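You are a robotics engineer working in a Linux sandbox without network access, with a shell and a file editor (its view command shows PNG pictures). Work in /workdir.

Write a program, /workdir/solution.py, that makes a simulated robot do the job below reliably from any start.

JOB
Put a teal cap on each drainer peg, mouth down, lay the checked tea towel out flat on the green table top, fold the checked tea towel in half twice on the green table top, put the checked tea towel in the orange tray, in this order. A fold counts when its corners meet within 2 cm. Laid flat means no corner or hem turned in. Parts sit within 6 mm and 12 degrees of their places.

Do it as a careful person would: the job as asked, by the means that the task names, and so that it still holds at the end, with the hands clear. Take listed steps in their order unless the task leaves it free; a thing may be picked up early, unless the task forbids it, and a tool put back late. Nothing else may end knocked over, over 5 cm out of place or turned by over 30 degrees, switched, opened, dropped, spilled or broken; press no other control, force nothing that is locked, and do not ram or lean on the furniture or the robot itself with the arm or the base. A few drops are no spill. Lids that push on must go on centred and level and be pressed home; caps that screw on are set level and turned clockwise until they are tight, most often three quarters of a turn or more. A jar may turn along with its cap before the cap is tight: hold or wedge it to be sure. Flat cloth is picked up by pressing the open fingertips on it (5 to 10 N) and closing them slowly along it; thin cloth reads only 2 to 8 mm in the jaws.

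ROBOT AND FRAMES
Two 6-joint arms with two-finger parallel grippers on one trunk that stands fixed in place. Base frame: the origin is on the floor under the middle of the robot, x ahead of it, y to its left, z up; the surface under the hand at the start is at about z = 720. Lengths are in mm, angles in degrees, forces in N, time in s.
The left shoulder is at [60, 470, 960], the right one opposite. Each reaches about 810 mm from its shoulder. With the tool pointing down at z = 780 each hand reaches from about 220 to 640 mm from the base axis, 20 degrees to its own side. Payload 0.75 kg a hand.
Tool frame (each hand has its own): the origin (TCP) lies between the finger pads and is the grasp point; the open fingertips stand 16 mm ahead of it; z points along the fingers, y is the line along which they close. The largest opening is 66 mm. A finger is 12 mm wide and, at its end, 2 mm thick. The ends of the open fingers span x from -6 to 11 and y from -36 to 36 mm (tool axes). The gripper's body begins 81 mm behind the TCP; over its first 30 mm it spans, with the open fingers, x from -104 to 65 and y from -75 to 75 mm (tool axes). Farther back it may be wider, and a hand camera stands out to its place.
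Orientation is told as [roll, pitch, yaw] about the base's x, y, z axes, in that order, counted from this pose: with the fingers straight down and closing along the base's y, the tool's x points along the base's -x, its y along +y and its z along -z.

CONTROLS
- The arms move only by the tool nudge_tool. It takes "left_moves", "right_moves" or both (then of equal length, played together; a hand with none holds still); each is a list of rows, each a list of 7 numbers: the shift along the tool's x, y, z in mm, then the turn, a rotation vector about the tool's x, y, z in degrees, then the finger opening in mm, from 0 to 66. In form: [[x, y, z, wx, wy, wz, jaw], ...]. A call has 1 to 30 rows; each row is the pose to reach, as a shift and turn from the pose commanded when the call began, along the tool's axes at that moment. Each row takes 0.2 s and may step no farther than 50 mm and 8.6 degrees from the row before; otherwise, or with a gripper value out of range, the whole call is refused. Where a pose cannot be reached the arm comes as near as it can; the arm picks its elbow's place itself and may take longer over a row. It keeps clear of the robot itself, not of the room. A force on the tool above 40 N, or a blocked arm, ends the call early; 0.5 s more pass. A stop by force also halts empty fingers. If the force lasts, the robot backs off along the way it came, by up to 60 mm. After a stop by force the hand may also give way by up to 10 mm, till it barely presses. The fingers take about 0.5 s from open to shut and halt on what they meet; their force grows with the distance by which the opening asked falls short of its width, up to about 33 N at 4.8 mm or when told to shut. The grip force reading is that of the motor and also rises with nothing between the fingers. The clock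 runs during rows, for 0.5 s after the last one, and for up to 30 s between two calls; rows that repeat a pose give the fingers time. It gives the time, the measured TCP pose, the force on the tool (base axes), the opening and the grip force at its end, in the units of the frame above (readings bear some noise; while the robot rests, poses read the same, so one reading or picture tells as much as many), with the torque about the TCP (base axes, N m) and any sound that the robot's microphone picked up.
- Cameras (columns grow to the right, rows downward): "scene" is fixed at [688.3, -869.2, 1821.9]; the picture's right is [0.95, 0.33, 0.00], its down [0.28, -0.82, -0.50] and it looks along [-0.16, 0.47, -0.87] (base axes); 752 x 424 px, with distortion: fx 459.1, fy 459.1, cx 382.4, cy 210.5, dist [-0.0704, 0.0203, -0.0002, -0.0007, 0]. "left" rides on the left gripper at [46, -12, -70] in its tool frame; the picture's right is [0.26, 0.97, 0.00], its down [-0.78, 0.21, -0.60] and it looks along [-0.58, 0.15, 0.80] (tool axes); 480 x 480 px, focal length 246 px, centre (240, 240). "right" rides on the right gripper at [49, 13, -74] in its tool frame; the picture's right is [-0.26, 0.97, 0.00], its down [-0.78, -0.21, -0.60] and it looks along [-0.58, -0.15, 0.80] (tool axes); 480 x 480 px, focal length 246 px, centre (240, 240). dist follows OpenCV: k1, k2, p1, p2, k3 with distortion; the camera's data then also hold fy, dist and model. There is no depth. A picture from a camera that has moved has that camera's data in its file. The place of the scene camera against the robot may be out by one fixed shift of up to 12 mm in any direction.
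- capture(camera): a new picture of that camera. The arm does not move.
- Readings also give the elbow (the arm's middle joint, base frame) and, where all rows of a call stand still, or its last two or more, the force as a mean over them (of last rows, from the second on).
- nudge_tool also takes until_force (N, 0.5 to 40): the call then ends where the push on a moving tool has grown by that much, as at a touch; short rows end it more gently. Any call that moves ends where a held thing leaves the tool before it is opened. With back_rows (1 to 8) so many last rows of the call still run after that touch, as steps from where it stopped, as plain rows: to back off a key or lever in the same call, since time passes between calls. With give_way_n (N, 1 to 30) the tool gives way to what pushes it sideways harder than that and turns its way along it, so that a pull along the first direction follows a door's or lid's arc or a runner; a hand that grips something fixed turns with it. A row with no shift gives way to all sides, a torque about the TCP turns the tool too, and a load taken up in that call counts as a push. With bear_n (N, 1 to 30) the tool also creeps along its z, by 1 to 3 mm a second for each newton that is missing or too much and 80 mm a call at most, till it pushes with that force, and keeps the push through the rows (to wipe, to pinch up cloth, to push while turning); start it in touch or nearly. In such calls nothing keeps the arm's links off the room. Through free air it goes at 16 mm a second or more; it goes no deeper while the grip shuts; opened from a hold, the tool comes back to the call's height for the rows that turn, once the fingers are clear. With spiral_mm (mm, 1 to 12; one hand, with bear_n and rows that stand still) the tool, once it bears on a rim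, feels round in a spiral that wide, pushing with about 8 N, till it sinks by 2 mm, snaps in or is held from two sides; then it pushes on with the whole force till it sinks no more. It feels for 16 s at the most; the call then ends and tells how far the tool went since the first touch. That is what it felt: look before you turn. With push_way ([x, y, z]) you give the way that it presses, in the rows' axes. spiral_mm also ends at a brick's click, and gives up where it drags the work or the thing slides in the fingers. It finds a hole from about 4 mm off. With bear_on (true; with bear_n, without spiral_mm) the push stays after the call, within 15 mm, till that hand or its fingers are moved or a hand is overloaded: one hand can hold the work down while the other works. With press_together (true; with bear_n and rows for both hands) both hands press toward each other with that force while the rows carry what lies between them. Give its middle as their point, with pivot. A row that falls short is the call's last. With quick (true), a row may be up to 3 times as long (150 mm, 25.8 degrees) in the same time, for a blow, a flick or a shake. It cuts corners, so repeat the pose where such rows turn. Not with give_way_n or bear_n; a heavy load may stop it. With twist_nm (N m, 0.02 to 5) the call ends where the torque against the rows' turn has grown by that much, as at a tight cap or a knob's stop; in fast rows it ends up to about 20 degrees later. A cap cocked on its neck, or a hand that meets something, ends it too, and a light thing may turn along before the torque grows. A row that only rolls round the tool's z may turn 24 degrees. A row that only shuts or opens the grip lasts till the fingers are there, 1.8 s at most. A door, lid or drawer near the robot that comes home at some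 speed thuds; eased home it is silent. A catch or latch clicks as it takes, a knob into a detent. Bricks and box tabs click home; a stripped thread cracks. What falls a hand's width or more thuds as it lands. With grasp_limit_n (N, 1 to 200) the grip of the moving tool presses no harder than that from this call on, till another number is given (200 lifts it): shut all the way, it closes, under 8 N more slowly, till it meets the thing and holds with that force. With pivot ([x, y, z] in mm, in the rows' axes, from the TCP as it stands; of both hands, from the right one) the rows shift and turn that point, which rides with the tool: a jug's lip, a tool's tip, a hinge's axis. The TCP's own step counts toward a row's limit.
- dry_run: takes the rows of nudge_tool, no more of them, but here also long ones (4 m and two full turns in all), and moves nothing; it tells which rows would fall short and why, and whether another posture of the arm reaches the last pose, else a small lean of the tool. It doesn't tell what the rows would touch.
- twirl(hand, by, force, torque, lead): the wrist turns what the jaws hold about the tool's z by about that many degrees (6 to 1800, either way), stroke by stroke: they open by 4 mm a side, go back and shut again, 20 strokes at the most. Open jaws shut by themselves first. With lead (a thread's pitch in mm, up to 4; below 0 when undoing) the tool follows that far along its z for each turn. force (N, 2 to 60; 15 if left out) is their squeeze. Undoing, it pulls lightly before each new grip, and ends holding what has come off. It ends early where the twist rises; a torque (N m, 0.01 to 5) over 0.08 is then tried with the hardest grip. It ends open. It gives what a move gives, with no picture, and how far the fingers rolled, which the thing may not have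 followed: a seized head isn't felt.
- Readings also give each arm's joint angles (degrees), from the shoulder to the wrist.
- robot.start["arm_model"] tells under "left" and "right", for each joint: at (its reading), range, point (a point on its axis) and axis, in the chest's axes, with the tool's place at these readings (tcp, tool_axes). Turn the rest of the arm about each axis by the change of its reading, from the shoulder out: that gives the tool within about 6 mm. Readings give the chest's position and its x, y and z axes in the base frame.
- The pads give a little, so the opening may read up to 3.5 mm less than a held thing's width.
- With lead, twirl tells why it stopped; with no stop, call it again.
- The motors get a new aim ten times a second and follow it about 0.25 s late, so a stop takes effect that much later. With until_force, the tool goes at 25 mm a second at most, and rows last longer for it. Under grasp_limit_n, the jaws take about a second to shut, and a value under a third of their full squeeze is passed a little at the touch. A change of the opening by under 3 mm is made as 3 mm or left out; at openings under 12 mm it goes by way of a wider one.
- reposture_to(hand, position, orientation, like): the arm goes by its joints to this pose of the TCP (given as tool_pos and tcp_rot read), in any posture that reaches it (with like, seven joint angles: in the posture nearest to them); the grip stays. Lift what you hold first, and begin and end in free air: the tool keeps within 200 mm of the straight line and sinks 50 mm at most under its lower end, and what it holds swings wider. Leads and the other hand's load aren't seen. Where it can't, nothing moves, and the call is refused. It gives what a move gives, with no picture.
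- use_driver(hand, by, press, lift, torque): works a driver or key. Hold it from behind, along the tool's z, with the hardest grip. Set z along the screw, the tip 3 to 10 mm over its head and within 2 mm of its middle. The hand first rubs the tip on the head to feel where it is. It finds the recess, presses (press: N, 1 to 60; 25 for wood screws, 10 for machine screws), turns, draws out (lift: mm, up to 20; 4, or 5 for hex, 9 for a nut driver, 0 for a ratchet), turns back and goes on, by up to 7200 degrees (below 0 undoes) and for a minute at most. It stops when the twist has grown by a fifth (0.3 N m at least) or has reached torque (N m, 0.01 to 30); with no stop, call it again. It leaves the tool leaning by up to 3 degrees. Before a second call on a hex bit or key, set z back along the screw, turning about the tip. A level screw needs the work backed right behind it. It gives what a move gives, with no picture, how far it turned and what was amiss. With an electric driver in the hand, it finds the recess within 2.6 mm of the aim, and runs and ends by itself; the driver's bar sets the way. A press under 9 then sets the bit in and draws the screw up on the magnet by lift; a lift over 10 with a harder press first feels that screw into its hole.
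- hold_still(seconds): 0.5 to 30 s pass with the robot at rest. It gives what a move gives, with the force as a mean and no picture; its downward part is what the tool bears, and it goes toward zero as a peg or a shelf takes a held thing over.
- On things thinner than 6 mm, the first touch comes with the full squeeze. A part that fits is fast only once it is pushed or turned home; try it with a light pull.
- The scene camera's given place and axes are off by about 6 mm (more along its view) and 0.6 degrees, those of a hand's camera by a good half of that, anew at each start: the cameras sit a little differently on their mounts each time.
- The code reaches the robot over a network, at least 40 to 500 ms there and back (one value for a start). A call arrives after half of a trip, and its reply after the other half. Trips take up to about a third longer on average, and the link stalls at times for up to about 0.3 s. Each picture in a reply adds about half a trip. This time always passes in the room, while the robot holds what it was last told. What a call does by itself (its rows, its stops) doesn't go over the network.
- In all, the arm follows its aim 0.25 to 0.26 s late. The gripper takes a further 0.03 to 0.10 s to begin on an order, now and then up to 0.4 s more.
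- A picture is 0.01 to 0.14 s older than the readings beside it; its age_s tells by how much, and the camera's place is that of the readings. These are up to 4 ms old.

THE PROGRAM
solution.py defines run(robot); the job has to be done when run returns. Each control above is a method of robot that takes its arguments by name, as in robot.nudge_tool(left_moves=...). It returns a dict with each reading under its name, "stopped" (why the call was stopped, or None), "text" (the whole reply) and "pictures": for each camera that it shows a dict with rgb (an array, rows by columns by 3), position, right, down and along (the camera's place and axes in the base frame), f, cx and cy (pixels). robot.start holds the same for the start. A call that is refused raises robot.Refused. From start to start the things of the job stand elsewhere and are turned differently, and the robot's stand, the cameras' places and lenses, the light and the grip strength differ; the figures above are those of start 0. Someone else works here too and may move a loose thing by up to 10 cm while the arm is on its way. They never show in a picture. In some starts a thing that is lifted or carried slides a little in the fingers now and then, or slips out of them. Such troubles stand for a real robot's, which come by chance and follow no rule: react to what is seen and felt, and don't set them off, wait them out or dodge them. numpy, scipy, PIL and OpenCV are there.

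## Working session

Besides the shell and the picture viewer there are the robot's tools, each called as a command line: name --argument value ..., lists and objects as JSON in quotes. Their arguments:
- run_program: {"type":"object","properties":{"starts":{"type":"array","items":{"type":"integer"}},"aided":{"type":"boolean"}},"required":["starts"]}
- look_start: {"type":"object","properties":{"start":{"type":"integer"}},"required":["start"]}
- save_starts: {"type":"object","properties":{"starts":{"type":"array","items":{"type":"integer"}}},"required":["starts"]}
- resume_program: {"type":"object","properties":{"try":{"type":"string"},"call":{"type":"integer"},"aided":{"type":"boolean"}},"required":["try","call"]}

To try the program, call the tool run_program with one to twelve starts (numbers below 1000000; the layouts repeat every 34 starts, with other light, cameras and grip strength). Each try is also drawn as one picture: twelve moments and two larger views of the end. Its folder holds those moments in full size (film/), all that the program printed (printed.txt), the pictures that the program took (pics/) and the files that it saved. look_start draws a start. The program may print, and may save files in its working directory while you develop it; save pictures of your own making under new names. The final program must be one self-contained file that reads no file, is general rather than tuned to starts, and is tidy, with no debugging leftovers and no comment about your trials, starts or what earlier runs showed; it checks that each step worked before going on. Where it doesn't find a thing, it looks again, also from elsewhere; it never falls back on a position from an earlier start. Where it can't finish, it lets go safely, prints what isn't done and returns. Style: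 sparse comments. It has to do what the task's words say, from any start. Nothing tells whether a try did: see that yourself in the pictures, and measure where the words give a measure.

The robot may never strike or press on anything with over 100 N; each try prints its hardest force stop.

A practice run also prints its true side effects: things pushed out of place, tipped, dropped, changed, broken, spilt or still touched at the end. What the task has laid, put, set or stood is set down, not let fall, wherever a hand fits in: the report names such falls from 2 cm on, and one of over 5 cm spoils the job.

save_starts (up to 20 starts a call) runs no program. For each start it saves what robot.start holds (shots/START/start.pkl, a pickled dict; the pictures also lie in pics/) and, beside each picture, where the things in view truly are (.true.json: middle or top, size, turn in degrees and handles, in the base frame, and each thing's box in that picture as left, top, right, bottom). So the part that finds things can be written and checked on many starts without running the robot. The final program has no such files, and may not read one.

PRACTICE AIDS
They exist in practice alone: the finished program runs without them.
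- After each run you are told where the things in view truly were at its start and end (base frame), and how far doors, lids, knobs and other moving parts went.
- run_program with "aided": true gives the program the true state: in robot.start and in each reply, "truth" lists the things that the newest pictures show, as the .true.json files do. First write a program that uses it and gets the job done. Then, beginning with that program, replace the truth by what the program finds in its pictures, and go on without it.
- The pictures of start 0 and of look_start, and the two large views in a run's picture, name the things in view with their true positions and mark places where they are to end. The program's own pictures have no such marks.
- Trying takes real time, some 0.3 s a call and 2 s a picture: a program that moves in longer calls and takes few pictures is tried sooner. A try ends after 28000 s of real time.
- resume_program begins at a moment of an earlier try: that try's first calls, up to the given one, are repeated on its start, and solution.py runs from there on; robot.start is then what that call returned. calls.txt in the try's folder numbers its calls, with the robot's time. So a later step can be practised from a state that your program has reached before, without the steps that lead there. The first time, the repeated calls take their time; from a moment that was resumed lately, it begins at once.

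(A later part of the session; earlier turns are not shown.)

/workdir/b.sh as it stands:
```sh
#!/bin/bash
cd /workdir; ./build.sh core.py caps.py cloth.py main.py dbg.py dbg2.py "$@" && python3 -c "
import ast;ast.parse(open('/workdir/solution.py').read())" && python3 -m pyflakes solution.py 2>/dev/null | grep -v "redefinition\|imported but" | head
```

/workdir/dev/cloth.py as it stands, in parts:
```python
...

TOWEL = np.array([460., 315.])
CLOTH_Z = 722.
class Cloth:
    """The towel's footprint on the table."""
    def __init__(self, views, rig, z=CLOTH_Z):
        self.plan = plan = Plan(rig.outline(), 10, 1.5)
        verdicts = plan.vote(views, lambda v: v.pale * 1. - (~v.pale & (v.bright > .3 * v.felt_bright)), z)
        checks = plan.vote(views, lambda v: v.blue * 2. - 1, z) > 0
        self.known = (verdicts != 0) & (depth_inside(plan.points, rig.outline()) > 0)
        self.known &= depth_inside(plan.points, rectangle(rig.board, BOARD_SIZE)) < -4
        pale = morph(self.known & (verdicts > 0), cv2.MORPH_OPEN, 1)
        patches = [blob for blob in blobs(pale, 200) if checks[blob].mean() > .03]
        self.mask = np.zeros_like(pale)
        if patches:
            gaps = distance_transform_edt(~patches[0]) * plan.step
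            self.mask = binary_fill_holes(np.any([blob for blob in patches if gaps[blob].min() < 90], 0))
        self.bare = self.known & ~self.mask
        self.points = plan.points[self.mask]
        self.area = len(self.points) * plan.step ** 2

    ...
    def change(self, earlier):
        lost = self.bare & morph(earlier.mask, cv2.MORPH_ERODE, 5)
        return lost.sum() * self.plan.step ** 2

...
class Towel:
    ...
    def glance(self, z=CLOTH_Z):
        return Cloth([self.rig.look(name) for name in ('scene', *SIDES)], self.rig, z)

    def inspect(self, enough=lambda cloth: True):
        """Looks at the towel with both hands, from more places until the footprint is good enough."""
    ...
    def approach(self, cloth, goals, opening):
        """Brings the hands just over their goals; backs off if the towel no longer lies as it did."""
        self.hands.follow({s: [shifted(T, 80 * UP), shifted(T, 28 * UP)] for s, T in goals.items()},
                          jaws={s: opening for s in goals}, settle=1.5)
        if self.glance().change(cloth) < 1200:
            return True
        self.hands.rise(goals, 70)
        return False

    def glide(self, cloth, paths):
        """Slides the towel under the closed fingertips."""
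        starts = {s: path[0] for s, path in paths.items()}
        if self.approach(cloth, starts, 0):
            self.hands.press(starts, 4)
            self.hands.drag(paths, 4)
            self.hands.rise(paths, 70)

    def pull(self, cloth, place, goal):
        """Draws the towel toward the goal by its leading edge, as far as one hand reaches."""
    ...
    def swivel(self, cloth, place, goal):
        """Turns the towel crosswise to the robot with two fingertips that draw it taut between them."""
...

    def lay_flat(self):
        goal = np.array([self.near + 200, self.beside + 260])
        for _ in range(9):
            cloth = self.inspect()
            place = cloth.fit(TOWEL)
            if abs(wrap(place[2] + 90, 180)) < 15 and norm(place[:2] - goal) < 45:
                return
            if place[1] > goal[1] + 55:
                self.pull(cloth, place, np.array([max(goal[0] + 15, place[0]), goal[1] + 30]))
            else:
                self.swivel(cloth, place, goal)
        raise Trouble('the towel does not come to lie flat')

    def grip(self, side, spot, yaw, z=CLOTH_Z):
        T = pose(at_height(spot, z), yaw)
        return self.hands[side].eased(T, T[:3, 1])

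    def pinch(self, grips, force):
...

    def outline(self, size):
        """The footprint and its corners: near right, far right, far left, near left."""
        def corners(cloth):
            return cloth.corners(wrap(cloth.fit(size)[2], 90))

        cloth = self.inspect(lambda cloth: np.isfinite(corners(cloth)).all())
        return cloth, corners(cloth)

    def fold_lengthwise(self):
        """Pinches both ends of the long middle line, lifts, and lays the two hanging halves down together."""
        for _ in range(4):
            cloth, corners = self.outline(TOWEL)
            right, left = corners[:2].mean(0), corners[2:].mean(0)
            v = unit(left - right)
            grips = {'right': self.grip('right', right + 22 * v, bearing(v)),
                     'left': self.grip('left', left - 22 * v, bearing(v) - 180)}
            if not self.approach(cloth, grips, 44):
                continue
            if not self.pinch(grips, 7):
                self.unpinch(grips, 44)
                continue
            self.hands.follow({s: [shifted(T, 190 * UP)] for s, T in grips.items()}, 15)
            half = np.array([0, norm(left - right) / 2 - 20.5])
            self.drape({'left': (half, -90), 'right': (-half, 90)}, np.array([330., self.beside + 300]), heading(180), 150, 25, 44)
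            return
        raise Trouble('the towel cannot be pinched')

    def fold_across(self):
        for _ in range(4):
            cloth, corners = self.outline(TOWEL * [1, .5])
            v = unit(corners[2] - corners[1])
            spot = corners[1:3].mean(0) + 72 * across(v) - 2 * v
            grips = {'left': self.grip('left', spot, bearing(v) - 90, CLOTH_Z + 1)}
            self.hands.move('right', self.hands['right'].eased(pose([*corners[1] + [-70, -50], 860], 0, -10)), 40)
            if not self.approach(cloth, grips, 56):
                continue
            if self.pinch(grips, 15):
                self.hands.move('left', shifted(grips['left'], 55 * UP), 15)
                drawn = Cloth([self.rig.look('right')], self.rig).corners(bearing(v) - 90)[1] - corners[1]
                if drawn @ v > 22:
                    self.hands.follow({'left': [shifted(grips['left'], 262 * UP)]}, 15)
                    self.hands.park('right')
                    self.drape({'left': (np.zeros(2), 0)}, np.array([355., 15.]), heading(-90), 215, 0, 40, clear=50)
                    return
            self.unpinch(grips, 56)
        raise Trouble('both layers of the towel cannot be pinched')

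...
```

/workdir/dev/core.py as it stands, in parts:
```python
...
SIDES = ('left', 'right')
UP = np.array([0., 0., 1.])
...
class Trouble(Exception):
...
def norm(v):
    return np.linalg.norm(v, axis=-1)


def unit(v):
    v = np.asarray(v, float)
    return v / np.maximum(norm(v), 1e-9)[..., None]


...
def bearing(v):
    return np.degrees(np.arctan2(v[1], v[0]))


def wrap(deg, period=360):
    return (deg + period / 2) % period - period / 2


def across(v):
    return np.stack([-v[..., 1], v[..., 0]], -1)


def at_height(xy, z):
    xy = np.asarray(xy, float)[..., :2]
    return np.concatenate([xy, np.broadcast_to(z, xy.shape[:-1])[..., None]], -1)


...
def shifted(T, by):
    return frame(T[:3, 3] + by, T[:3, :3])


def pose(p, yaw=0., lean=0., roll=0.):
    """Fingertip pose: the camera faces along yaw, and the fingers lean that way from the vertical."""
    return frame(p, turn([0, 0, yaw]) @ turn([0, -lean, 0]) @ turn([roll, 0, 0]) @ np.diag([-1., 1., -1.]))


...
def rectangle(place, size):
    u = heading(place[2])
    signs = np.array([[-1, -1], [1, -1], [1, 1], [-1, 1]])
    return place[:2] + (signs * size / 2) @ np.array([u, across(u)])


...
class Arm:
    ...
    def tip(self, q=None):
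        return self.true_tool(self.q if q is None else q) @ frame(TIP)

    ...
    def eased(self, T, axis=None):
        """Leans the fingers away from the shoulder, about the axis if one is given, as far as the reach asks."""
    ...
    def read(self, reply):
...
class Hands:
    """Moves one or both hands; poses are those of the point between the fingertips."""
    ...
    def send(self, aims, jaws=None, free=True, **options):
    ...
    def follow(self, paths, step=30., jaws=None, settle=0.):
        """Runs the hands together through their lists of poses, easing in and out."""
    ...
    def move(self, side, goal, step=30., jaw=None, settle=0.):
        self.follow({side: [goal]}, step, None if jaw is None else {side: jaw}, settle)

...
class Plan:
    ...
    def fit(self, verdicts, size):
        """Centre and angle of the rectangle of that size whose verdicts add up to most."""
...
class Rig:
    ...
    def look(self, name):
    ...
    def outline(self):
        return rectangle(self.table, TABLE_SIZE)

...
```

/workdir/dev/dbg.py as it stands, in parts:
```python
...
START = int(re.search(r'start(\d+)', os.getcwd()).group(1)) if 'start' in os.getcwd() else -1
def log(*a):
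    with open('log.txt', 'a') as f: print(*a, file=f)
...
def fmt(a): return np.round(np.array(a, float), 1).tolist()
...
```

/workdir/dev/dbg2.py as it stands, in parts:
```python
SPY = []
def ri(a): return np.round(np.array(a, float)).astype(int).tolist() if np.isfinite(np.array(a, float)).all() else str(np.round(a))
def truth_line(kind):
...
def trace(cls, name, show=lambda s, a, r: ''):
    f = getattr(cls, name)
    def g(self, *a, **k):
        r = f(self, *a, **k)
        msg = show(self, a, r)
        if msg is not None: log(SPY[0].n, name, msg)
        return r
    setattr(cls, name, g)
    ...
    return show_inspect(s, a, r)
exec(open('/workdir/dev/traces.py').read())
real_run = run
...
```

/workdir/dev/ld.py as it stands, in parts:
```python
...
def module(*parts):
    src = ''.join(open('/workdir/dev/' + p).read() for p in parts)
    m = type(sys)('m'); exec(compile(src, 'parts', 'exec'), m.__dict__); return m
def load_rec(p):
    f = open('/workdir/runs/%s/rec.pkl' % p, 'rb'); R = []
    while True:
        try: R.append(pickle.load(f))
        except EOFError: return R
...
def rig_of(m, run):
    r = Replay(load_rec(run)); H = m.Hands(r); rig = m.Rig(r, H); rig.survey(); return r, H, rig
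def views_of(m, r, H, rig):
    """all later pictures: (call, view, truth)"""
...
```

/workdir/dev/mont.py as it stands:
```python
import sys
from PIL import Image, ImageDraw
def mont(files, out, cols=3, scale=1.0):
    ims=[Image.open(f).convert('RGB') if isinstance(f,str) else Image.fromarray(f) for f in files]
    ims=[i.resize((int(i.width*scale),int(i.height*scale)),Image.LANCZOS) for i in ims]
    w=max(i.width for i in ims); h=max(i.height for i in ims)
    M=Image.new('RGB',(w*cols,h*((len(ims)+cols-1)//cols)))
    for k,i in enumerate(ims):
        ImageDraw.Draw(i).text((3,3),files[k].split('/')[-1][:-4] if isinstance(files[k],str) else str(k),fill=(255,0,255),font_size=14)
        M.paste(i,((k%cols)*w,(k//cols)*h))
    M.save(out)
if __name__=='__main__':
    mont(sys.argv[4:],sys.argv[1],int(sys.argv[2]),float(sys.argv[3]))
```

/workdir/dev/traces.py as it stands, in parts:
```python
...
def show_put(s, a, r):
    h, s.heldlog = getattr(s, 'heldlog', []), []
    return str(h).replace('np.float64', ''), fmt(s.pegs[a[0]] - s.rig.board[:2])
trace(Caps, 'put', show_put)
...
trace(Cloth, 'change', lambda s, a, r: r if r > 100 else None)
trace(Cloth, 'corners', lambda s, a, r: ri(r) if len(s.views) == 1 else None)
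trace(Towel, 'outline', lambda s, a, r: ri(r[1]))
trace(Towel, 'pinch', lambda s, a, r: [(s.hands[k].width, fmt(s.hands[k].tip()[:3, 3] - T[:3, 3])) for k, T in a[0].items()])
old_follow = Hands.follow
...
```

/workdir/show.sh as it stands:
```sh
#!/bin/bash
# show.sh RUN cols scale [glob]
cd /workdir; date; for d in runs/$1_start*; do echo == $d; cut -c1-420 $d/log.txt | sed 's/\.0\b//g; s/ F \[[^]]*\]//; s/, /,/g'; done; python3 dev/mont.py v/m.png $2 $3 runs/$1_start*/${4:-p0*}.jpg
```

```bash
cd /workdir && ./show.sh 021 4 0.7 'c*' | grep -v " put "
```

```text
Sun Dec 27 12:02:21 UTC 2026
== runs/021_start1
19 locate_tray [62,-202.5,-89.9]
      f 118 calls 1 z 756 miss [1.7,1.1,1.3] Fz 3.3
122 take_stock ([],0,[[369,-449,759],[370,-400,759],[370,-349,759],[366,-301,759],[367,-249,759]])
127 inspect area 1047 [[165,168,673],[573,13,722],[690,307,721],[254,462,721]] open 1.00 top 725 pairs [311,316,439,463,545,551]
133 change 49380.75
138 inspect area 1207 [[165,168,673],[573,13,722],[690,307,721],[254,462,721]] open 1.00 top 725 pairs [311,316,439,463,545,551]
146 change 59505.75
151 inspect area 1211 [[165,168,673],[573,13,722],[690,307,721],[254,462,721]] open 1.00 top 725 pairs [311,316,439,463,545,551]
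158 change 59931
163 inspect area 1225 [[165,168,673],[573,13,722],[690,307,721],[254,462,721]] open 1.00 top 725 pairs [311,316,439,463,545,551]
172 change 60351.75
177 inspect area 1216 [[165,168,673],[573,13,722],[690,307,721],[254,462,721]] open 1.00 top 725 pairs [311,316,439,463,545,551]
184 change 61031.25
189 inspect area 1208 [[165,168,673],[573,13,722],[690,307,721],[254,462,721]] open 1.00 top 725 pairs [311,316,439,463,545,551]
197 change 59811.75
202 inspect area 1312 [[165,168,673],[573,13,722],[690,307,721],[254,462,721]] open 1.00 top 725 pairs [311,316,439,463,545,551]
208 change 69693.75
213 inspect area 1211 [[165,168,673],[573,13,722],[690,307,721],[254,462,721]] open 1.00 top 725 pairs [311,316,439,463,545,551]
220 change 60275.25
225 inspect area 1228 [[165,168,673],[573,13,722],[690,307,721],[254,462,721]] open 1.00 top 725 pairs [311,316,439,463,545,551]
233 change 62842.5
tion.py",line 1324,in run | SPY.append(Spy(robot)); real_run(SPY[0]); log('END',SPY[0].t,truth_line('towel')) | File "solution.py",line 1204,in run | towel.lay_flat() | File "solution.py",line 1085,in lay_flat | raise Trouble('the towel does not come to lie flat') | <run_path>.Trouble: the towel does not come to lie flat
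== runs/021_start12
19 locate_tray [60.8,-202.6,-90.9]
      f 37 calls 1 z 760 miss [4,-0.9,3.1] Fz 3.8
      f 42 calls 1 z 760 miss [3.9,0.5,3.3] Fz 3.5
      f 48 calls 1 z 761 miss [2.8,-0.6,2.7] Fz 2.3
      f 111 calls 1 z 755 miss [2.6,0.7,1.8] Fz 3.5
136 take_stock ([],0,[[424,-500,759],[420,-450,759],[419,-400,759],[421,-351,759],[417,-299,759]])
141 inspect area 1279 [[233,44,637],[609,-48,722],[684,260,721],[233,351,712]] open 0.97 top 726 pairs [316,317,396,460,507,548]
149 change 119.25
156 inspect area 1373 [[227,-75,673],[648,-150,722],[709,161,721],[253,234,721]] open 1.00 top 726 pairs [314,317,430,462,539,551]
170 inspect area 1453 [[289,233,721],[315,-221,722],[630,-212,721],[606,245,721]] open 1.00 top 723 pairs [317,315,455,458,561,549]
174 inspect area 1451 [[289,233,721],[315,-221,722],[630,-212,721],[606,245,721]] open 1.00 top 723 pairs [317,315,455,458,561,549]
174 outline [[312,-221],[625,-214],[603,240],[289,230]]
181 pinch [(2,[0.9,1.4,-0.4]),(2.2,[3.6,-4,1.5])]
190 inspect area 747 [[474,286,721],[472,-176,721],[477,-187,722],[478,276,723]] open 0.53 top 736 pairs [11,12,462,463,473,452]
190 outline [[317,-186],[472,-187],[472,279],[322,272]]
202 pinch [(3.6,[0.1,2.3,0.9])]
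204 corners [[nan nan]
 [nan nan]
 [nan nan]
 [nan nan]]
211 inspect area 627 [[474,252,721],[472,-142,721],[478,-150,722],[479,237,723]] open 0.45 top 765 pairs [16,10,394,387,402,379]
211 outline [[318,-154],[473,-151],[471,246],[323,235]]
   !! 221 nudge_tool ['stopped in row 3 (left hand): the held thing left the tool; the commanded pose is now the measured one']
223 pinch [(10.5,[-0.6,-0.7,0.9])]
225 corners [[nan nan]
 [nan nan]
 [nan nan]
 [nan nan]]
232 inspect area 605 [[466,252,721],[471,-131,721],[476,-140,722],[471,235,722]] open 0.43 top 774 pairs [18,10,383,375,392,366]
232 outline [[316,-141],[472,-140],[463,249],[315,229]]
243 pinch [(4.6,[1.8,-1.2,0.9])]
245 corners [[nan nan]
 [nan nan]
 [nan nan]
 [nan nan]]
252 inspect area 548 [[463,242,721],[465,-108,721],[469,-118,722],[469,224,722]] open 0.39 top 775 pairs [19,11,350,342,360,332]
252 outline [[309,-118],[465,-118],[460,238],[314,213]]
261 pinch [(2.9,[1.2,1,1])]
263 corners [[nan nan]
 [nan nan]
 [nan nan]
 [nan nan]]
 in run | SPY.append(Spy(robot)); real_run(SPY[0]); log('END',SPY[0].t,truth_line('towel')) | File "solution.py",line 1206,in run | towel.fold_across() | File "solution.py",line 1174,in fold_across | raise Trouble('both layers of the towel cannot be pinched') | <run_path>.Trouble: both layers of the towel cannot be pinched
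== runs/021_start20
19 locate_tray [64.3,-203.3,-89.4]
      f 32 calls 1 z 761 miss [2.2,-0.3,0.2] Fz 3.3
      f 92 calls 1 z 761 miss [-2,-0.1,-1.1] Fz 3.3
118 take_stock ([],0,[[372,-449,759],[369,-399,759],[370,-350,759],[369,-300,759],[371,-250,759]])
123 inspect area 1398 [[213,72,721],[671,133,722],[641,448,721],[183,387,718]] open 1.00 top 723 pairs [316,316,462,462,570,550]
129 change 63540
134 inspect area 1366 [[213,72,721],[671,133,722],[641,448,721],[183,387,718]] open 1.00 top 723 pairs [316,316,462,462,570,550]
140 change 66539.25
145 inspect area 1377 [[213,72,721],[671,133,722],[641,448,721],[183,387,718]] open 1.00 top 723 pairs [316,316,462,462,570,550]
152 change 68634
157 inspect area 1359 [[213,72,721],[671,133,722],[641,448,721],[183,387,718]] open 1.00 top 723 pairs [316,316,462,462,570,550]
164 change 67371.75
169 inspect area 1360 [[213,72,721],[671,133,722],[641,448,721],[183,387,718]] open 1.00 top 723 pairs [316,316,462,462,570,550]
179 change 65135.25
184 inspect area 1370 [[213,72,721],[671,133,722],[641,448,721],[183,387,718]] open 1.00 top 723 pairs [316,316,462,462,570,550]
191 change 67610.25
196 inspect area 1374 [[213,72,721],[671,133,722],[641,448,721],[183,387,718]] open 1.00 top 723 pairs [316,316,462,462,570,550]
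203 change 68546.25
208 inspect area 1370 [[213,72,721],[671,133,722],[641,448,721],[183,387,718]] open 1.00 top 723 pairs [316,316,462,462,570,550]
214 change 65137.5
219 inspect area 1379 [[213,72,721],[671,133,722],[641,448,721],[183,387,718]] open 1.00 top 723 pairs [316,316,462,462,570,550]
226 change 67259.25
tion.py",line 1324,in run | SPY.append(Spy(robot)); real_run(SPY[0]); log('END',SPY[0].t,truth_line('towel')) | File "solution.py",line 1204,in run | towel.lay_flat() | File "solution.py",line 1085,in lay_flat | raise Trouble('the towel does not come to lie flat') | <run_path>.Trouble: the towel does not come to lie flat
== runs/021_start3
19 locate_tray [62.5,-200.7,-90.1]
      f 37 calls 1 z 760 miss [-2.1,0.2,1.4] Fz 2.6
128 take_stock ([],0,[[367,-450,759],[368,-401,759],[371,-348,759],[368,-301,759],[368,-249,759]])
133 inspect area 970 [[204,46,721],[667,34,722],[687,349,721],[224,362,721]] open 1.00 top 723 pairs [317,316,463,463,570,551]
150 inspect area 1253 [[211,-39,721],[674,-41,722],[665,276,721],[243,276,721]] open 0.99 top 748 pairs [317,317,463,422,553,535]
163 inspect area 1274 [[216,-60,721],[679,-51,722],[657,265,721],[246,255,721]] open 0.98 top 752 pairs [316,317,463,411,548,530]
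170 change 101.25
178 inspect area 1433 [[266,295,721],[256,-167,722],[573,-166,721],[580,267,721]] open 1.00 top 738 pairs [315,317,462,433,554,542]
182 inspect area 1427 [[266,295,721],[256,-167,722],[573,-166,721],[580,267,721]] open 1.00 top 738 pairs [315,317,462,433,554,542]
182 outline [[258,-162],[573,-161],[580,271],[268,297]]
   !! 189 nudge_tool ['stopped in row 8 (left hand): the held thing left the tool; the commanded pose is now the measured one']
191 pinch [(1.9,[0.7,1.2,1.8]),(2.2,[0.5,-1.3,0.8])]
200 inspect area 645 [[472,336,721],[469,-126,721],[475,-138,722],[477,324,723]] open 0.53 top 737 pairs [13,13,462,462,474,450]
200 outline [[321,-129],[475,-134],[471,340],[323,327]]
212 pinch [(9.3,[3,3.8,-0.2])]
214 corners [[nan nan]
 [nan nan]
 [nan nan]
 [nan nan]]
221 inspect area 538 [[463,314,721],[469,-100,721],[477,-103,723],[473,285,723]] open 0.44 top 764 pairs [31,9,414,388,417,385]
221 outline [[322,-100],[477,-99],[463,316],[320,287]]
230 pinch [(4.5,[5.1,1.9,-0.2])]
232 corners [[nan nan]
 [nan nan]
 [nan nan]
 [nan nan]]
239 inspect area 499 [[447,311,721],[451,-80,721],[455,-91,722],[458,283,723]] open 0.41 top 772 pairs [30,12,391,374,402,363]
239 outline [[299,-72],[456,-86],[447,315],[305,276]]
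248 pinch [(6.7,[3.9,3.2,0.2])]
250 corners [[nan nan]
 [nan nan]
 [nan nan]
 [nan nan]]
257 inspect area 464 [[445,300,721],[446,-72,721],[448,-84,721],[454,271,723]] open 0.40 top 767 pairs [30,12,372,355,384,343]
257 outline [[293,-64],[448,-79],[444,304],[301,273]]
   !! 266 nudge_tool ['stopped in row 6 (left hand): the held thing left the tool; the commanded pose is now the measured one']
   !! 268 nudge_tool ['stopped in row 3 (left hand): the held thing left the tool; the commanded pose is now the measured one']
270 pinch [(4.8,[1.4,0.9,0.3])]
272 corners [[nan nan]
 [nan nan]
 [nan nan]
 [nan nan]]
 in run | SPY.append(Spy(robot)); real_run(SPY[0]); log('END',SPY[0].t,truth_line('towel')) | File "solution.py",line 1206,in run | towel.fold_across() | File "solution.py",line 1174,in fold_across | raise Trouble('both layers of the towel cannot be pinched') | <run_path>.Trouble: both layers of the towel cannot be pinched
```

View /workdir/v/m.png

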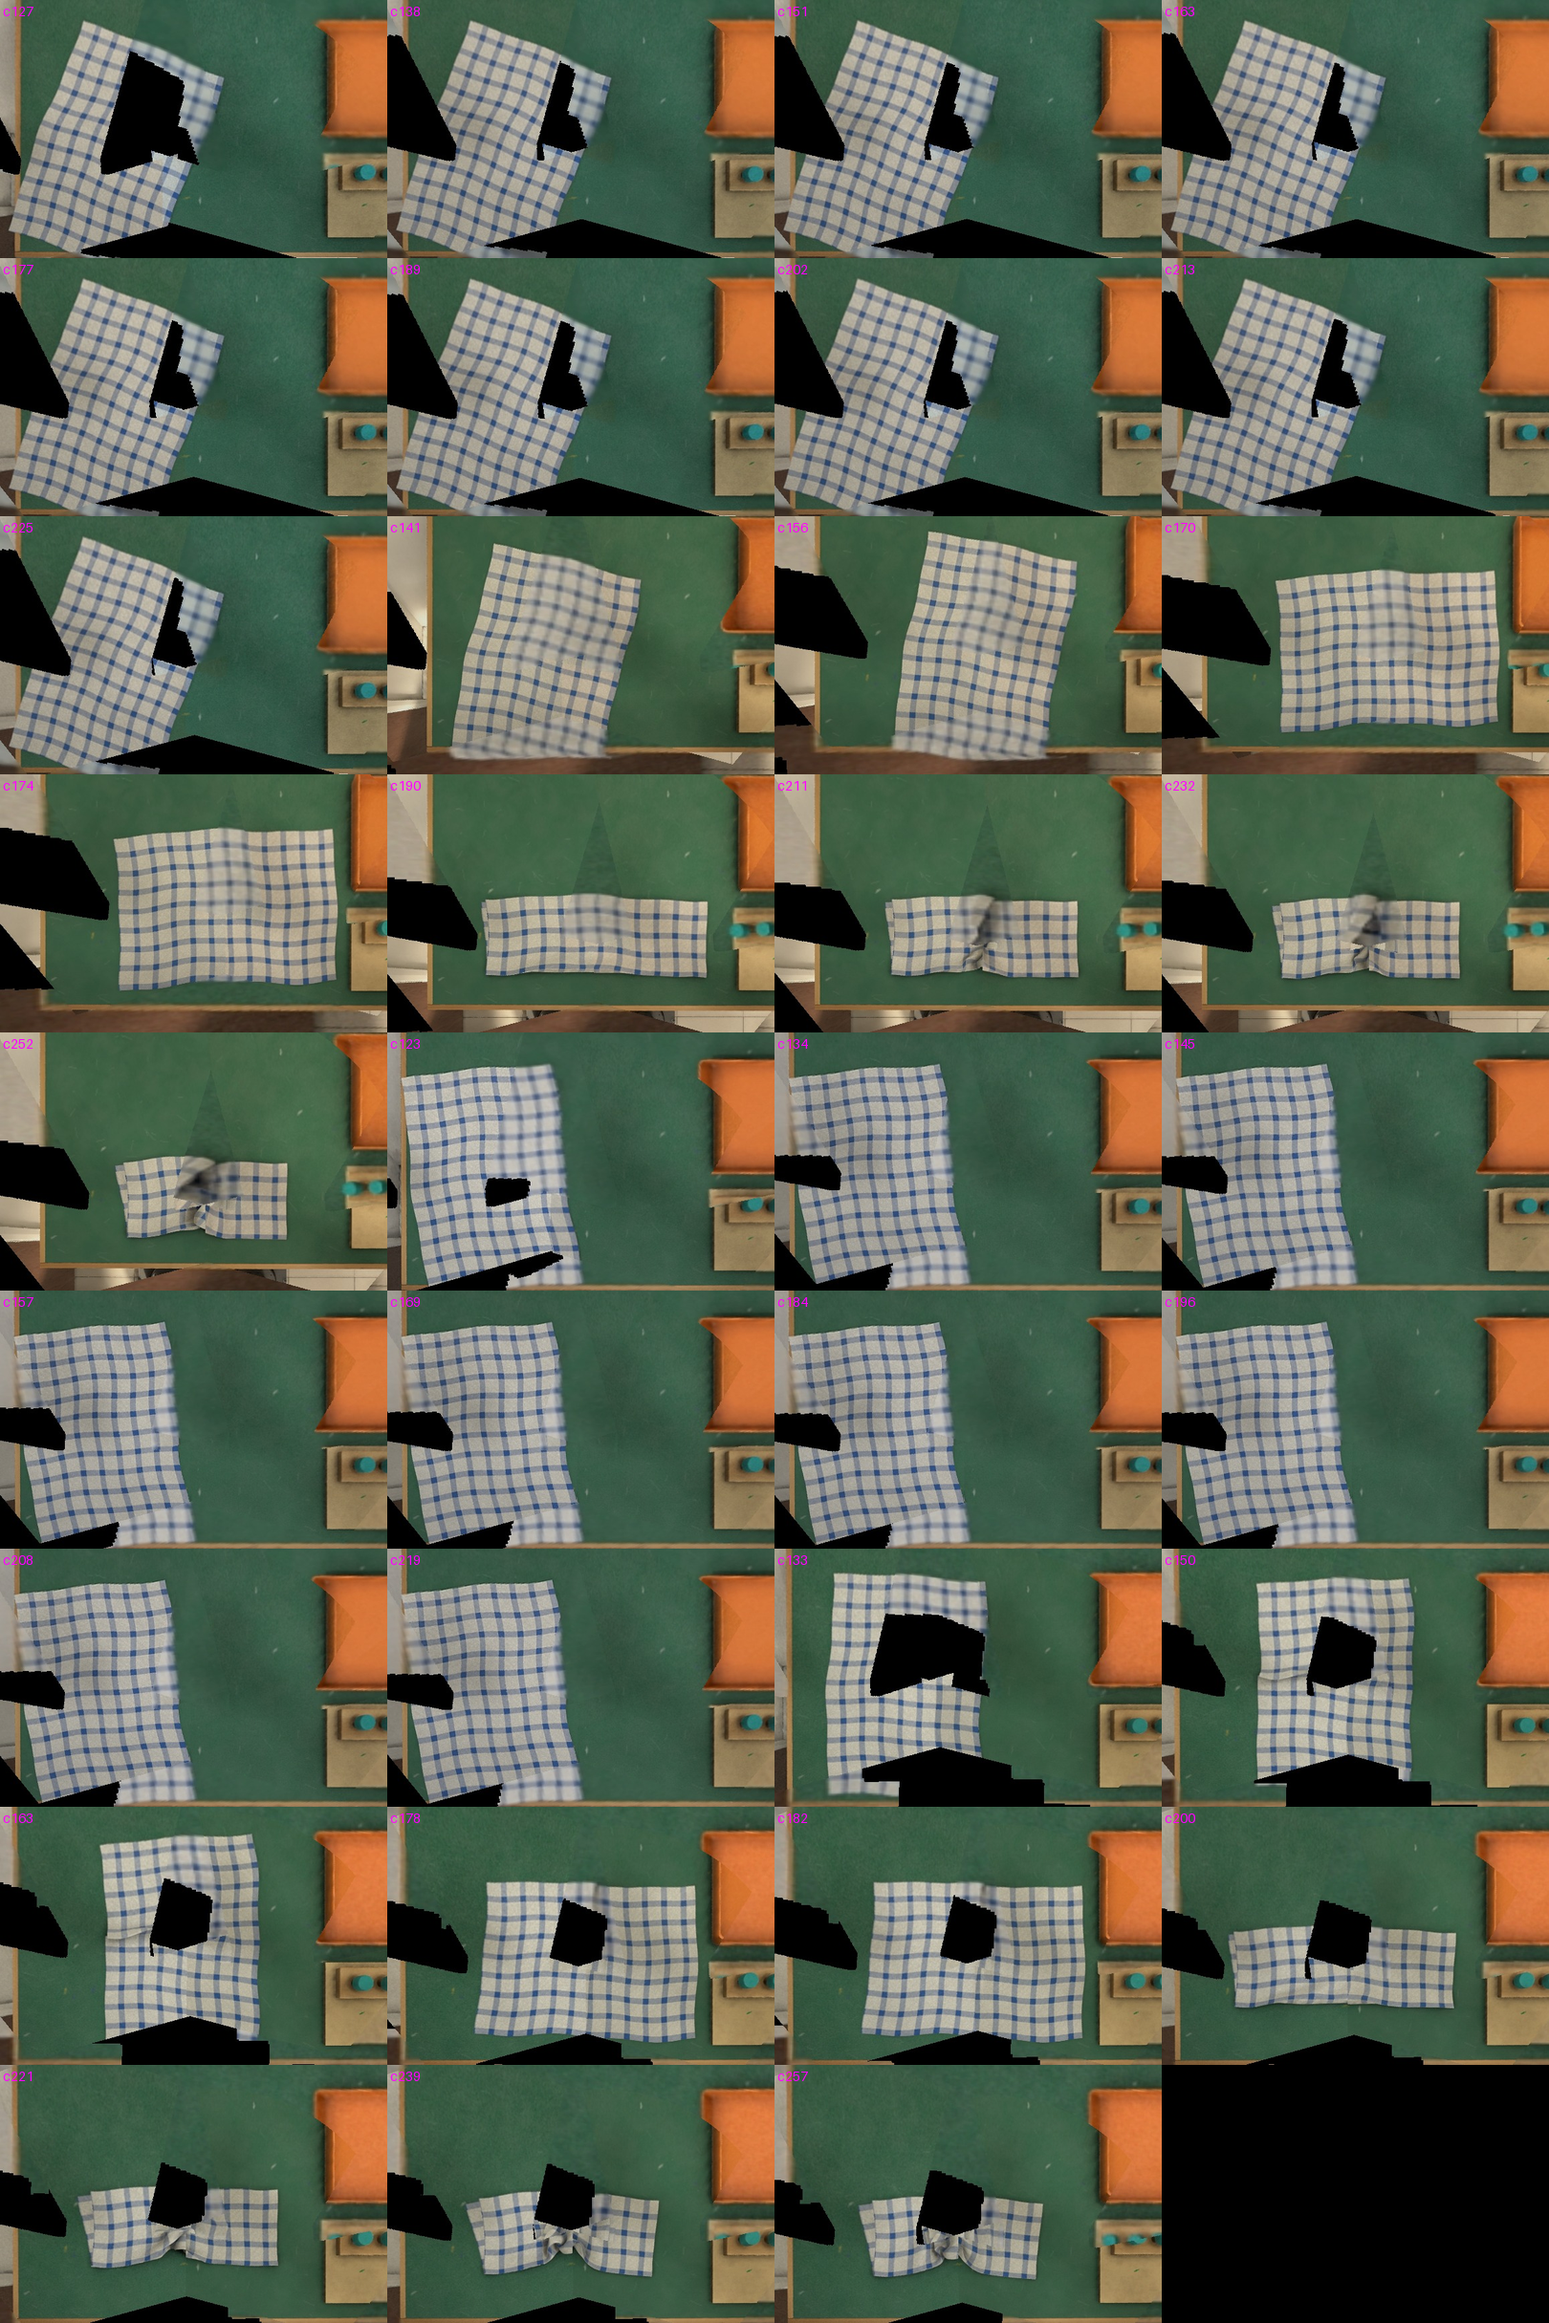

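```bash
cd /workdir && cat > dev/clothdbg.py <<'EOF'
import sys; sys.path.insert(0,'/workdir/dev')
from ld import *
np.set_printoptions(precision=1, suppress=True, linewidth=220)
m = module('core.py','cloth.py')
ims=[]
for spec in sys.argv[1:]:
    run, calls = spec.split(':'); calls=[int(c) for c in calls.split(',')]
    r,H,rig = rig_of(m,run)
    r.R=r.R[:max(calls)+1]
    for n,v,truth in views_of(m,r,H,rig):
        if n not in calls: continue
        im=np.clip(v.rgb*(90/v.felt_bright),0,255).astype(np.uint8).copy(); 
        im[v.pale,0]//=2; im[v.hidden]//=3
        print(run,n,v.name,v.felt_bright, m.Cloth([v],rig).area)
        ims.append(cv2.resize(im,(400,400)))
while len(ims)%3: ims.append(ims[0]*0)
cv2.imwrite('v/m.png',np.vstack([np.hstack(ims[i:i+3]) for i in range(0,len(ims),3)])[...,::-1])
EOF
python3 dev/clothdbg.py 021_start1:131,132,133 021_start12:204,200 021_start3:214
```

```text
021_start1 131 scene 59.975277 0.0
021_start1 132 left 77.25998 19334.25
021_start1 133 right 63.725582 0.0
021_start12 200 right 98.28288 14037.75
021_start12 204 right 94.709694 10559.25
021_start3 214 right 88.04001 11524.5
```

View /workdir/v/m.png

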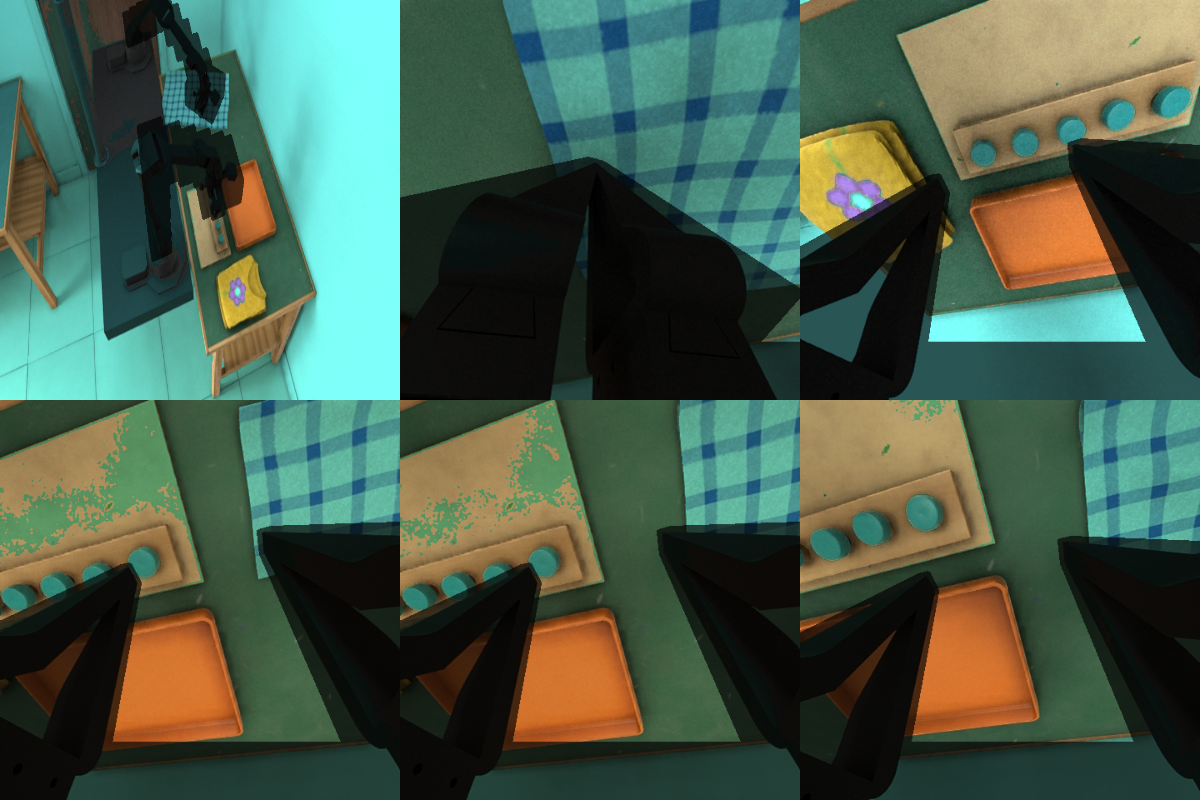

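```bash
cd /workdir && cat > dev/tr.py <<'EOF'
import sys; sys.path.insert(0,'/workdir/dev')
from ld import *
for spec in sys.argv[1:]:
    run, ab = spec.split(':'); a,b=map(int,ab.split('-')); R=load_rec(run); last=None
    for n in range(a,min(b+1,len(R))):
        name,kw,q=R[n]
        if name=='capture':
            t=next((t for t in q.get('truth') or [] if 'towel' in t['name']),None)
            if t and t['own_corners']!=last: last=t['own_corners']; print(n,'   ',np.round(last).astype(int).tolist(),'top',t['top_z'])
        else:
            print(n,q['time_s'],*[(s[0],len(kw[s+'_moves']),np.round(q[s+'_tool_pos']).astype(int).tolist(),q[s+'_width'],q[s+'_ft_force'][2]) for s in ('left','right') if s+'_moves' in kw])
EOF
python3 dev/tr.py 021_start12:188-211 021_start3:131-150 021_start3:198-221
```

```text
188     [[474, 286, 721], [472, -176, 721], [477, -187, 722], [478, 276, 723]] top 736.0
191 311.0 ('r', 6, [409, -231, 870], 66.0, -2.7)
192 313.6 ('l', 9, [405, 43, 763], 55.4, 2.0)
193 314.8 ('l', 2, [407, 41, 762], 55.4, 1.8)
194 316.0 ('l', 2, [407, 40, 762], 55.4, -0.5)
195 317.2 ('l', 2, [407, 40, 762], 55.4, -0.9)
196 318.4 ('l', 2, [404, 45, 757], 55.4, -4.0)
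197 319.6 ('l', 2, [406, 42, 763], 55.4, 0.0)
201 324.1 ('l', 8, [406, 42, 738], 55.6, 13.6)
202 332.7 ('l', 13, [406, 44, 738], 3.6, 16.4)
203 334.7 ('l', 6, [407, 44, 788], 3.4, -5.4)
204     [[475, 252, 721], [472, -142, 721], [477, -151, 722], [480, 236, 723]] top 793.0
205 338.0 ('l', 8, [408, 38, 745], 3.4, 3.0)
206 340.6 ('l', 9, [408, 40, 743], 55.8, 2.6)
207 342.6 ('l', 6, [408, 41, 811], 55.8, -4.5)
208 344.7 ('l', 6, [354, 185, 914], 65.6, -1.3) ('r', 6, [346, -88, 914], 66.0, -0.9)
209     [[474, 252, 721], [472, -142, 721], [478, -150, 722], [479, 237, 723]] top 765.0
131     [[204, 46, 721], [667, 34, 722], [687, 349, 721], [224, 362, 721]] top 723.0
134 206.3 ('r', 11, [331, -421, 910], 65.9, -0.9)
135 209.8 ('l', 13, [452, 68, 767], 0.0, 2.8)
136 211.0 ('l', 2, [454, 65, 769], 0.0, 3.0)
137 212.2 ('l', 2, [455, 64, 769], 0.0, 1.9)
138 213.4 ('l', 2, [452, 65, 762], 0.0, -2.5)
139 214.6 ('l', 2, [452, 65, 763], 0.0, -3.4)
140 215.8 ('l', 2, [452, 67, 764], 0.0, -4.7)
144 220.8 ('l', 8, [452, 68, 741], 0.0, 5.8)
145 224.2 ('l', 13, [456, -25, 746], 0.0, 7.2)
146 226.3 ('l', 6, [452, -20, 806], 0.0, -5.3)
147 229.4 ('l', 11, [398, 234, 919], 65.9, -2.2) ('r', 11, [395, -67, 904], 65.9, -1.6)
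148     [[211, -39, 721], [674, -41, 722], [665, 276, 721], [243, 276, 721]] top 748.0
198     [[472, 336, 721], [469, -126, 721], [475, -138, 722], [477, 324, 723]] top 737.0
201 334.7 ('r', 5, [411, -190, 867], 65.9, -2.5)
202 337.3 ('l', 9, [399, 97, 768], 56.0, 2.4)
203 338.4 ('l', 2, [402, 95, 766], 56.0, 2.0)
204 339.6 ('l', 2, [403, 94, 767], 56.0, 2.7)
205 340.8 ('l', 2, [405, 92, 769], 56.0, -1.1)
206 342.0 ('l', 2, [404, 92, 767], 56.0, -2.0)
207 343.2 ('l', 2, [403, 93, 766], 56.0, -3.0)
211 347.9 ('l', 8, [404, 94, 741], 56.0, 16.3)
212 354.2 ('l', 13, [406, 97, 741], 9.3, 18.7)
213 356.0 ('l', 5, [403, 96, 789], 8.3, -6.3)
214     [[467, 316, 721], [470, -100, 721], [479, -102, 723], [475, 287, 723]] top 791.0
215 359.4 ('l', 8, [408, 91, 749], 8.3, 3.2)
216 362.6 ('l', 9, [406, 92, 747], 55.7, 2.9)
217 364.7 ('l', 6, [407, 91, 822], 55.7, -5.6)
218 366.7 ('l', 6, [345, 229, 921], 65.6, -0.7) ('r', 6, [346, -65, 915], 65.9, 0.2)
219     [[463, 314, 721], [469, -100, 721], [477, -103, 723], [473, 285, 723]] top 764.0
```

```bash
cd /workdir
python3 - <<'EOF'
import json,glob,numpy as np
seen=set()
for d in sorted(glob.glob('/workdir/shots/*'),key=lambda d:int(d.split('/')[-1])):
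    k=int(d.split('/')[-1])
    if k%34 in seen: continue
    seen.add(k%34)
    T={}
    for f in glob.glob(d+'/pics/*.true.json'):
        j=json.load(open(f)); j=j if isinstance(j,list) else j.get('things',j)
        for t in j: T[t['name']]=t
    t=next((v for n,v in T.items() if 'towel' in n),None)
    if not t: print(k,'none'); continue
    C=np.array(t['own_corners']); u=C[1,:2]-C[0,:2]+C[2,:2]-C[3,:2]; v=C[2,:2]-C[1,:2]; a=np.degrees(np.arctan2(v[1],v[0]))-88
    U=np.array([np.cos(np.radians(a)),np.sin(np.radians(a))]); V=np.array([-U[1],U[0]]); c=(C[1,:2]+C[2,:2])/2-231*U
    b=T.get('draining board',{}).get('centre',[0,0])
    NR=c-95*U-110*V; FR=c+95*U-110*V
    print(k,'board',b[:2],'c',c.round(),'a',round(a),'NR',NR.round(),round(np.linalg.norm(NR-[60,-470])),'FR',round(np.linalg.norm(FR-[60,-470])),'open',t['lies_open'],t['top_z'])
EOF
```

```text
0 board [378.0, -400.0] c [445. 186.] a 8 NR [367.  64.] 616 FR 748 open 1.0 724.0
1 board [328.0, -350.0] c [414. 238.] a -20 NR [288. 166.] 676 FR 702 open 1.0 725.0
2 board [328.0, -350.0] c [399. 266.] a -18 NR [275. 190.] 694 FR 721 open 1.0 725.0
3 board [328.0, -350.0] c [446. 198.] a -2 NR [348.  91.] 630 FR 733 open 1.0 723.0
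4 board [328.0, -350.0] c [375. 227.] a -10 NR [262. 135.] 638 FR 692 open 0.97 725.0
5 board [378.0, -400.0] c [499. 168.] a -5 NR [395.  66.] 632 FR 738 open 1.0 723.0
6 board [378.0, -400.0] c [445. 214.] a -20 NR [318. 142.] 665 FR 702 open 1.0 725.0
7 board [328.0, -350.0] c [375. 221.] a -7 NR [267. 124.] 629 FR 694 open 0.98 725.0
8 board [328.0, -350.0] c [455. 214.] a -5 NR [351. 113.] 652 FR 743 open 1.0 723.0
9 board [328.0, -350.0] c [441. 197.] a -5 NR [337.  96.] 630 FR 721 open 1.0 723.0
10 board [378.0, -400.0] c [437. 202.] a 6 NR [354.  83.] 626 FR 749 open 1.0 724.0
11 board [378.0, -400.0] c [493. 167.] a -4 NR [390.  64.] 628 FR 735 open 1.0 723.0
12 board [378.0, -400.0] c [420. 153.] a -12 NR [305.  64.] 588 FR 657 open 0.97 726.0
13 board [328.0, -400.0] c [384. 163.] a 4 NR [296.  47.] 568 FR 680 open 0.99 724.0
14 board [378.0, -400.0] c [475. 174.] a 9 NR [399.  50.] 621 FR 761 open 1.0 723.0
15 board [328.0, -350.0] c [465. 191.] a 4 NR [378.  75.] 631 FR 754 open 1.0 723.0
16 board [378.0, -400.0] c [441. 167.] a -19 NR [315.  92.] 618 FR 665 open 1.0 726.0
17 board [378.0, -400.0] c [500. 139.] a 3 NR [411.  24.] 606 FR 740 open 1.0 723.0
18 board [378.0, -400.0] c [447. 123.] a -4 NR [344.  20.] 566 FR 671 open 1.0 725.0
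19 board [378.0, -400.0] c [494. 199.] a -2 NR [395.  92.] 655 FR 765 open 1.0 723.0
20 board [328.0, -350.0] c [427. 261.] a 7 NR [347. 139.] 673 FR 792 open 1.0 723.0
21 board [328.0, -350.0] c [431. 224.] a 4 NR [344. 108.] 644 FR 757 open 1.0 723.0
22 board [378.0, -400.0] c [452. 210.] a 8 NR [374.  87.] 640 FR 770 open 1.0 724.0
23 board [328.0, -350.0] c [401. 233.] a -16 NR [280. 153.] 661 FR 699 open 1.0 725.0
24 board [378.0, -400.0] c [432. 208.] a -17 NR [310. 130.] 650 FR 696 open 0.99 726.0
25 board [328.0, -350.0] c [385. 202.] a -8 NR [276. 106.] 616 FR 683 open 1.0 725.0
26 board [328.0, -350.0] c [394. 240.] a -20 NR [267. 169.] 672 FR 691 open 1.0 725.0
27 board [328.0, -350.0] c [387. 250.] a -3 NR [286. 145.] 655 FR 733 open 1.0 724.0
28 board [378.0, -400.0] c [483. 165.] a 8 NR [403.  43.] 617 FR 756 open 1.0 723.0
29 board [378.0, -400.0] c [453. 206.] a 1 NR [360.  95.] 639 FR 750 open 1.0 723.0
30 board [378.0, -400.0] c [456. 198.] a -12 NR [341. 110.] 645 FR 715 open 1.0 724.0
31 board [328.0, -350.0] c [442. 258.] a -9 NR [330. 165.] 690 FR 758 open 1.0 723.0
32 board [378.0, -400.0] c [460. 192.] a 2 NR [369.  79.] 630 FR 747 open 1.0 723.0
33 board [378.0, -400.0] c [459. 136.] a -10 NR [346.  44.] 589 FR 676 open 1.0 724.0
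```

```bash
cd /workdir && python3 - <<'EOF'
p='dev/cloth.py'; s=open(p).read()
s=s.replace("TOWEL = np.array([460., 315.])","TOWEL = np.array([463., 316.])")
s=s.replace("        self.bare = self.known & ~self.mask\n","        self.bare = self.known & (verdicts < 0) & ~self.mask\n")
s=s.replace("""        self.hands.follow({s: [shifted(T, 80 * UP), shifted(T, 28 * UP)] for s, T in goals.items()},
                          jaws={s: opening for s in goals}, settle=1.5)
        if self.glance().change(cloth) < 1200:
            return True
""","""        self.hands.follow({s: [shifted(T, 80 * UP), shifted(T, 28 * UP)] for s, T in goals.items()},
                          jaws={s: opening for s in goals})
        if self.glance().change(cloth) < 1200:
            self.hands.follow({s: [shifted(T, 10 * UP)] for s, T in goals.items()}, 8, settle=1.5 if opening else 4)
            return True
""")
a=s.index("    def lay_flat(self):"); b=s.index("    def grip(self, side")
s=s[:a]+'''    def smooth(self, cloth, corners, i, slack):
        """Draws the side from corner i to the next one out to its length."""
        way = unit(corners[(i + 1) % 4] - corners[i])
        ends = [(corners[i], -way), (corners[(i + 1) % 4], way)]
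        if i % 2:
            jobs = dict(zip(SIDES, sorted(ends, key=lambda end: -end[0][1])))
        else:
            jobs = {'left' if i else 'right': max(ends, key=lambda end: end[0][0])}
        paths = {}
        for side, (corner, outward) in jobs.items():
            spots = corner + 25 * across(way) + np.linspace(-30, slack / len(jobs) - 24, 8)[:, None] * outward
            paths[side] = [self.hands[side].eased(pose(at_height(p, CLOTH_Z))) for p in spots]
        self.glide(cloth, paths)

    def lay_flat(self):
        goal = np.array([self.near + 200, self.beside + 260])
        for _ in range(10):
            cloth = self.inspect()
            place = cloth.fit(TOWEL)
            if abs(wrap(place[2] + 90, 180)) < 15 and norm(place[:2] - goal) < 45:
                cloth, corners = self.outline(TOWEL, cloth)
                slack = np.tile(TOWEL[::-1], 2) - norm(np.roll(corners, -1, 0) - corners)
                if slack.max() < 16:
                    return
                self.smooth(cloth, corners, slack.argmax(), slack.max())
            elif place[1] > goal[1] + 55:
                self.pull(cloth, place, np.array([max(goal[0] + 15, place[0]), goal[1] + 30]))
            else:
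                self.swivel(cloth, place, goal)
        raise Trouble('the towel does not come to lie flat')

'''+s[b:]
a=s.index("    def outline(self, size):"); b=s.index("    def fold_lengthwise")
s=s[:a]+'''    def outline(self, size, cloth=None):
        """The footprint and its corners: near right, far right, far left, near left."""
        def plain(cloth):
            return np.isfinite(cloth.corners(wrap(cloth.fit(size)[2], 90))).all()

        if cloth is None or not plain(cloth):
            cloth = self.inspect(plain)
        place = cloth.fit(size)
        angle = wrap(place[2], 90)
        fitted = rectangle([*place[:2], angle], size if abs(place[2]) < 45 else size[::-1])
        corners = cloth.corners(angle)
        return cloth, np.where(np.isfinite(corners), corners, fitted)

'''+s[b:]
s=s.replace("""            if self.pinch(grips, 15):
                self.hands.move('left', shifted(grips['left'], 55 * UP), 15)
                drawn = Cloth([self.rig.look('right')], self.rig).corners(bearing(v) - 90)[1] - corners[1]
                if drawn @ v > 22:
""","""            if self.pinch(grips, FORCE2()):
                self.hands.move('left', shifted(grips['left'], 55 * UP), 15)
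                self.drawn = ((Cloth([self.rig.look('right')], self.rig).points - corners[1]) @ v).min(initial=99)
                if self.drawn > 15:
""")
open(p,'w').write(s)
p='dev/traces.py'; s=open(p).read()
s=s.replace("trace(Cloth, 'corners', lambda s, a, r: ri(r) if len(s.views) == 1 else None)\n","")
s=s.replace("> 2:","> 3:")
s+='''
def FORCE2(): return 15 if START % 2 else 22
trace(Towel, 'smooth', lambda s, a, r: (int(a[2]), ri(a[3])))
old_drape = Towel.drape
def new_drape(self, *a, **k):
    log(SPY[0].n, 'drape', [self.hands[s].width for s in a[0]], ri(getattr(self, 'drawn', 0)), truth_line('towel') if len(a[0]) == 1 and 'left' in a[0] else '')
    return old_drape(self, *a, **k)
Towel.drape = new_drape
old_press = Hands.press
def new_press(self, goals, force):
    r = old_press(self, goals, force); self.pressed = {s: ri(self[s].tip()[:3, 3] - T[:3, 3]) + [round(self[s].force[2])] for s, T in goals.items()}; return r
Hands.press = new_press
'''
s=s.replace("trace(Towel, 'pinch', lambda s, a, r: [(s.hands[k].width, fmt(s.hands[k].tip()[:3, 3] - T[:3, 3])) for k, T in a[0].items()])","trace(Towel, 'pinch', lambda s, a, r: [(s.hands[k].width, s.hands.pressed[k]) for k, T in a[0].items()])")
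s=s.replace("""    return str(h).replace('np.float64', ''), fmt(s.pegs[a[0]] - s.rig.board[:2])""","""    return None if len(h) == 1 and abs(h[0][0]) < 3 and (h[0][1] or 0) < 3 and s.arm.width > 40 else str(h).replace('np.float64', '')""")
open(p,'w').write(s)
EOF
sed -i "s/return place\[:2\] + (signs \* size \/ 2)/return np.array(place[:2]) + (signs * size \/ 2)/" dev/core.py; ./b.sh; python3 dev/fake.py 021_start3 200 2>&1 | tail -5
```

```text
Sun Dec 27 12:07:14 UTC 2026
19 locate_tray [62.5, -200.7, -90.1]
128 take_stock ([], 0, [[367, -450, 759], [368, -401, 759], [371, -348, 759], [368, -301, 759], [368, -249, 759]])
133 inspect area 970 [[204, 46, 721], [667, 34, 722], [687, 349, 721], [224, 362, 721]] open 1.00 top 723 pairs [317, 316, 463, 463, 570, 551]
py", line 519, in look | picture = self.robot.capture(camera=name)['pictures'][name] | File "/workdir/solution.py", line 1261, in call | assert s.old[s.n][0] == name and s.old[s.n][1].get('camera') == kw.get('camera'), ('replay differs', s.n, name, s.old[s.n][0]) | AssertionError: ('replay differs', 136, 'capture', 'nudge_tool')
```

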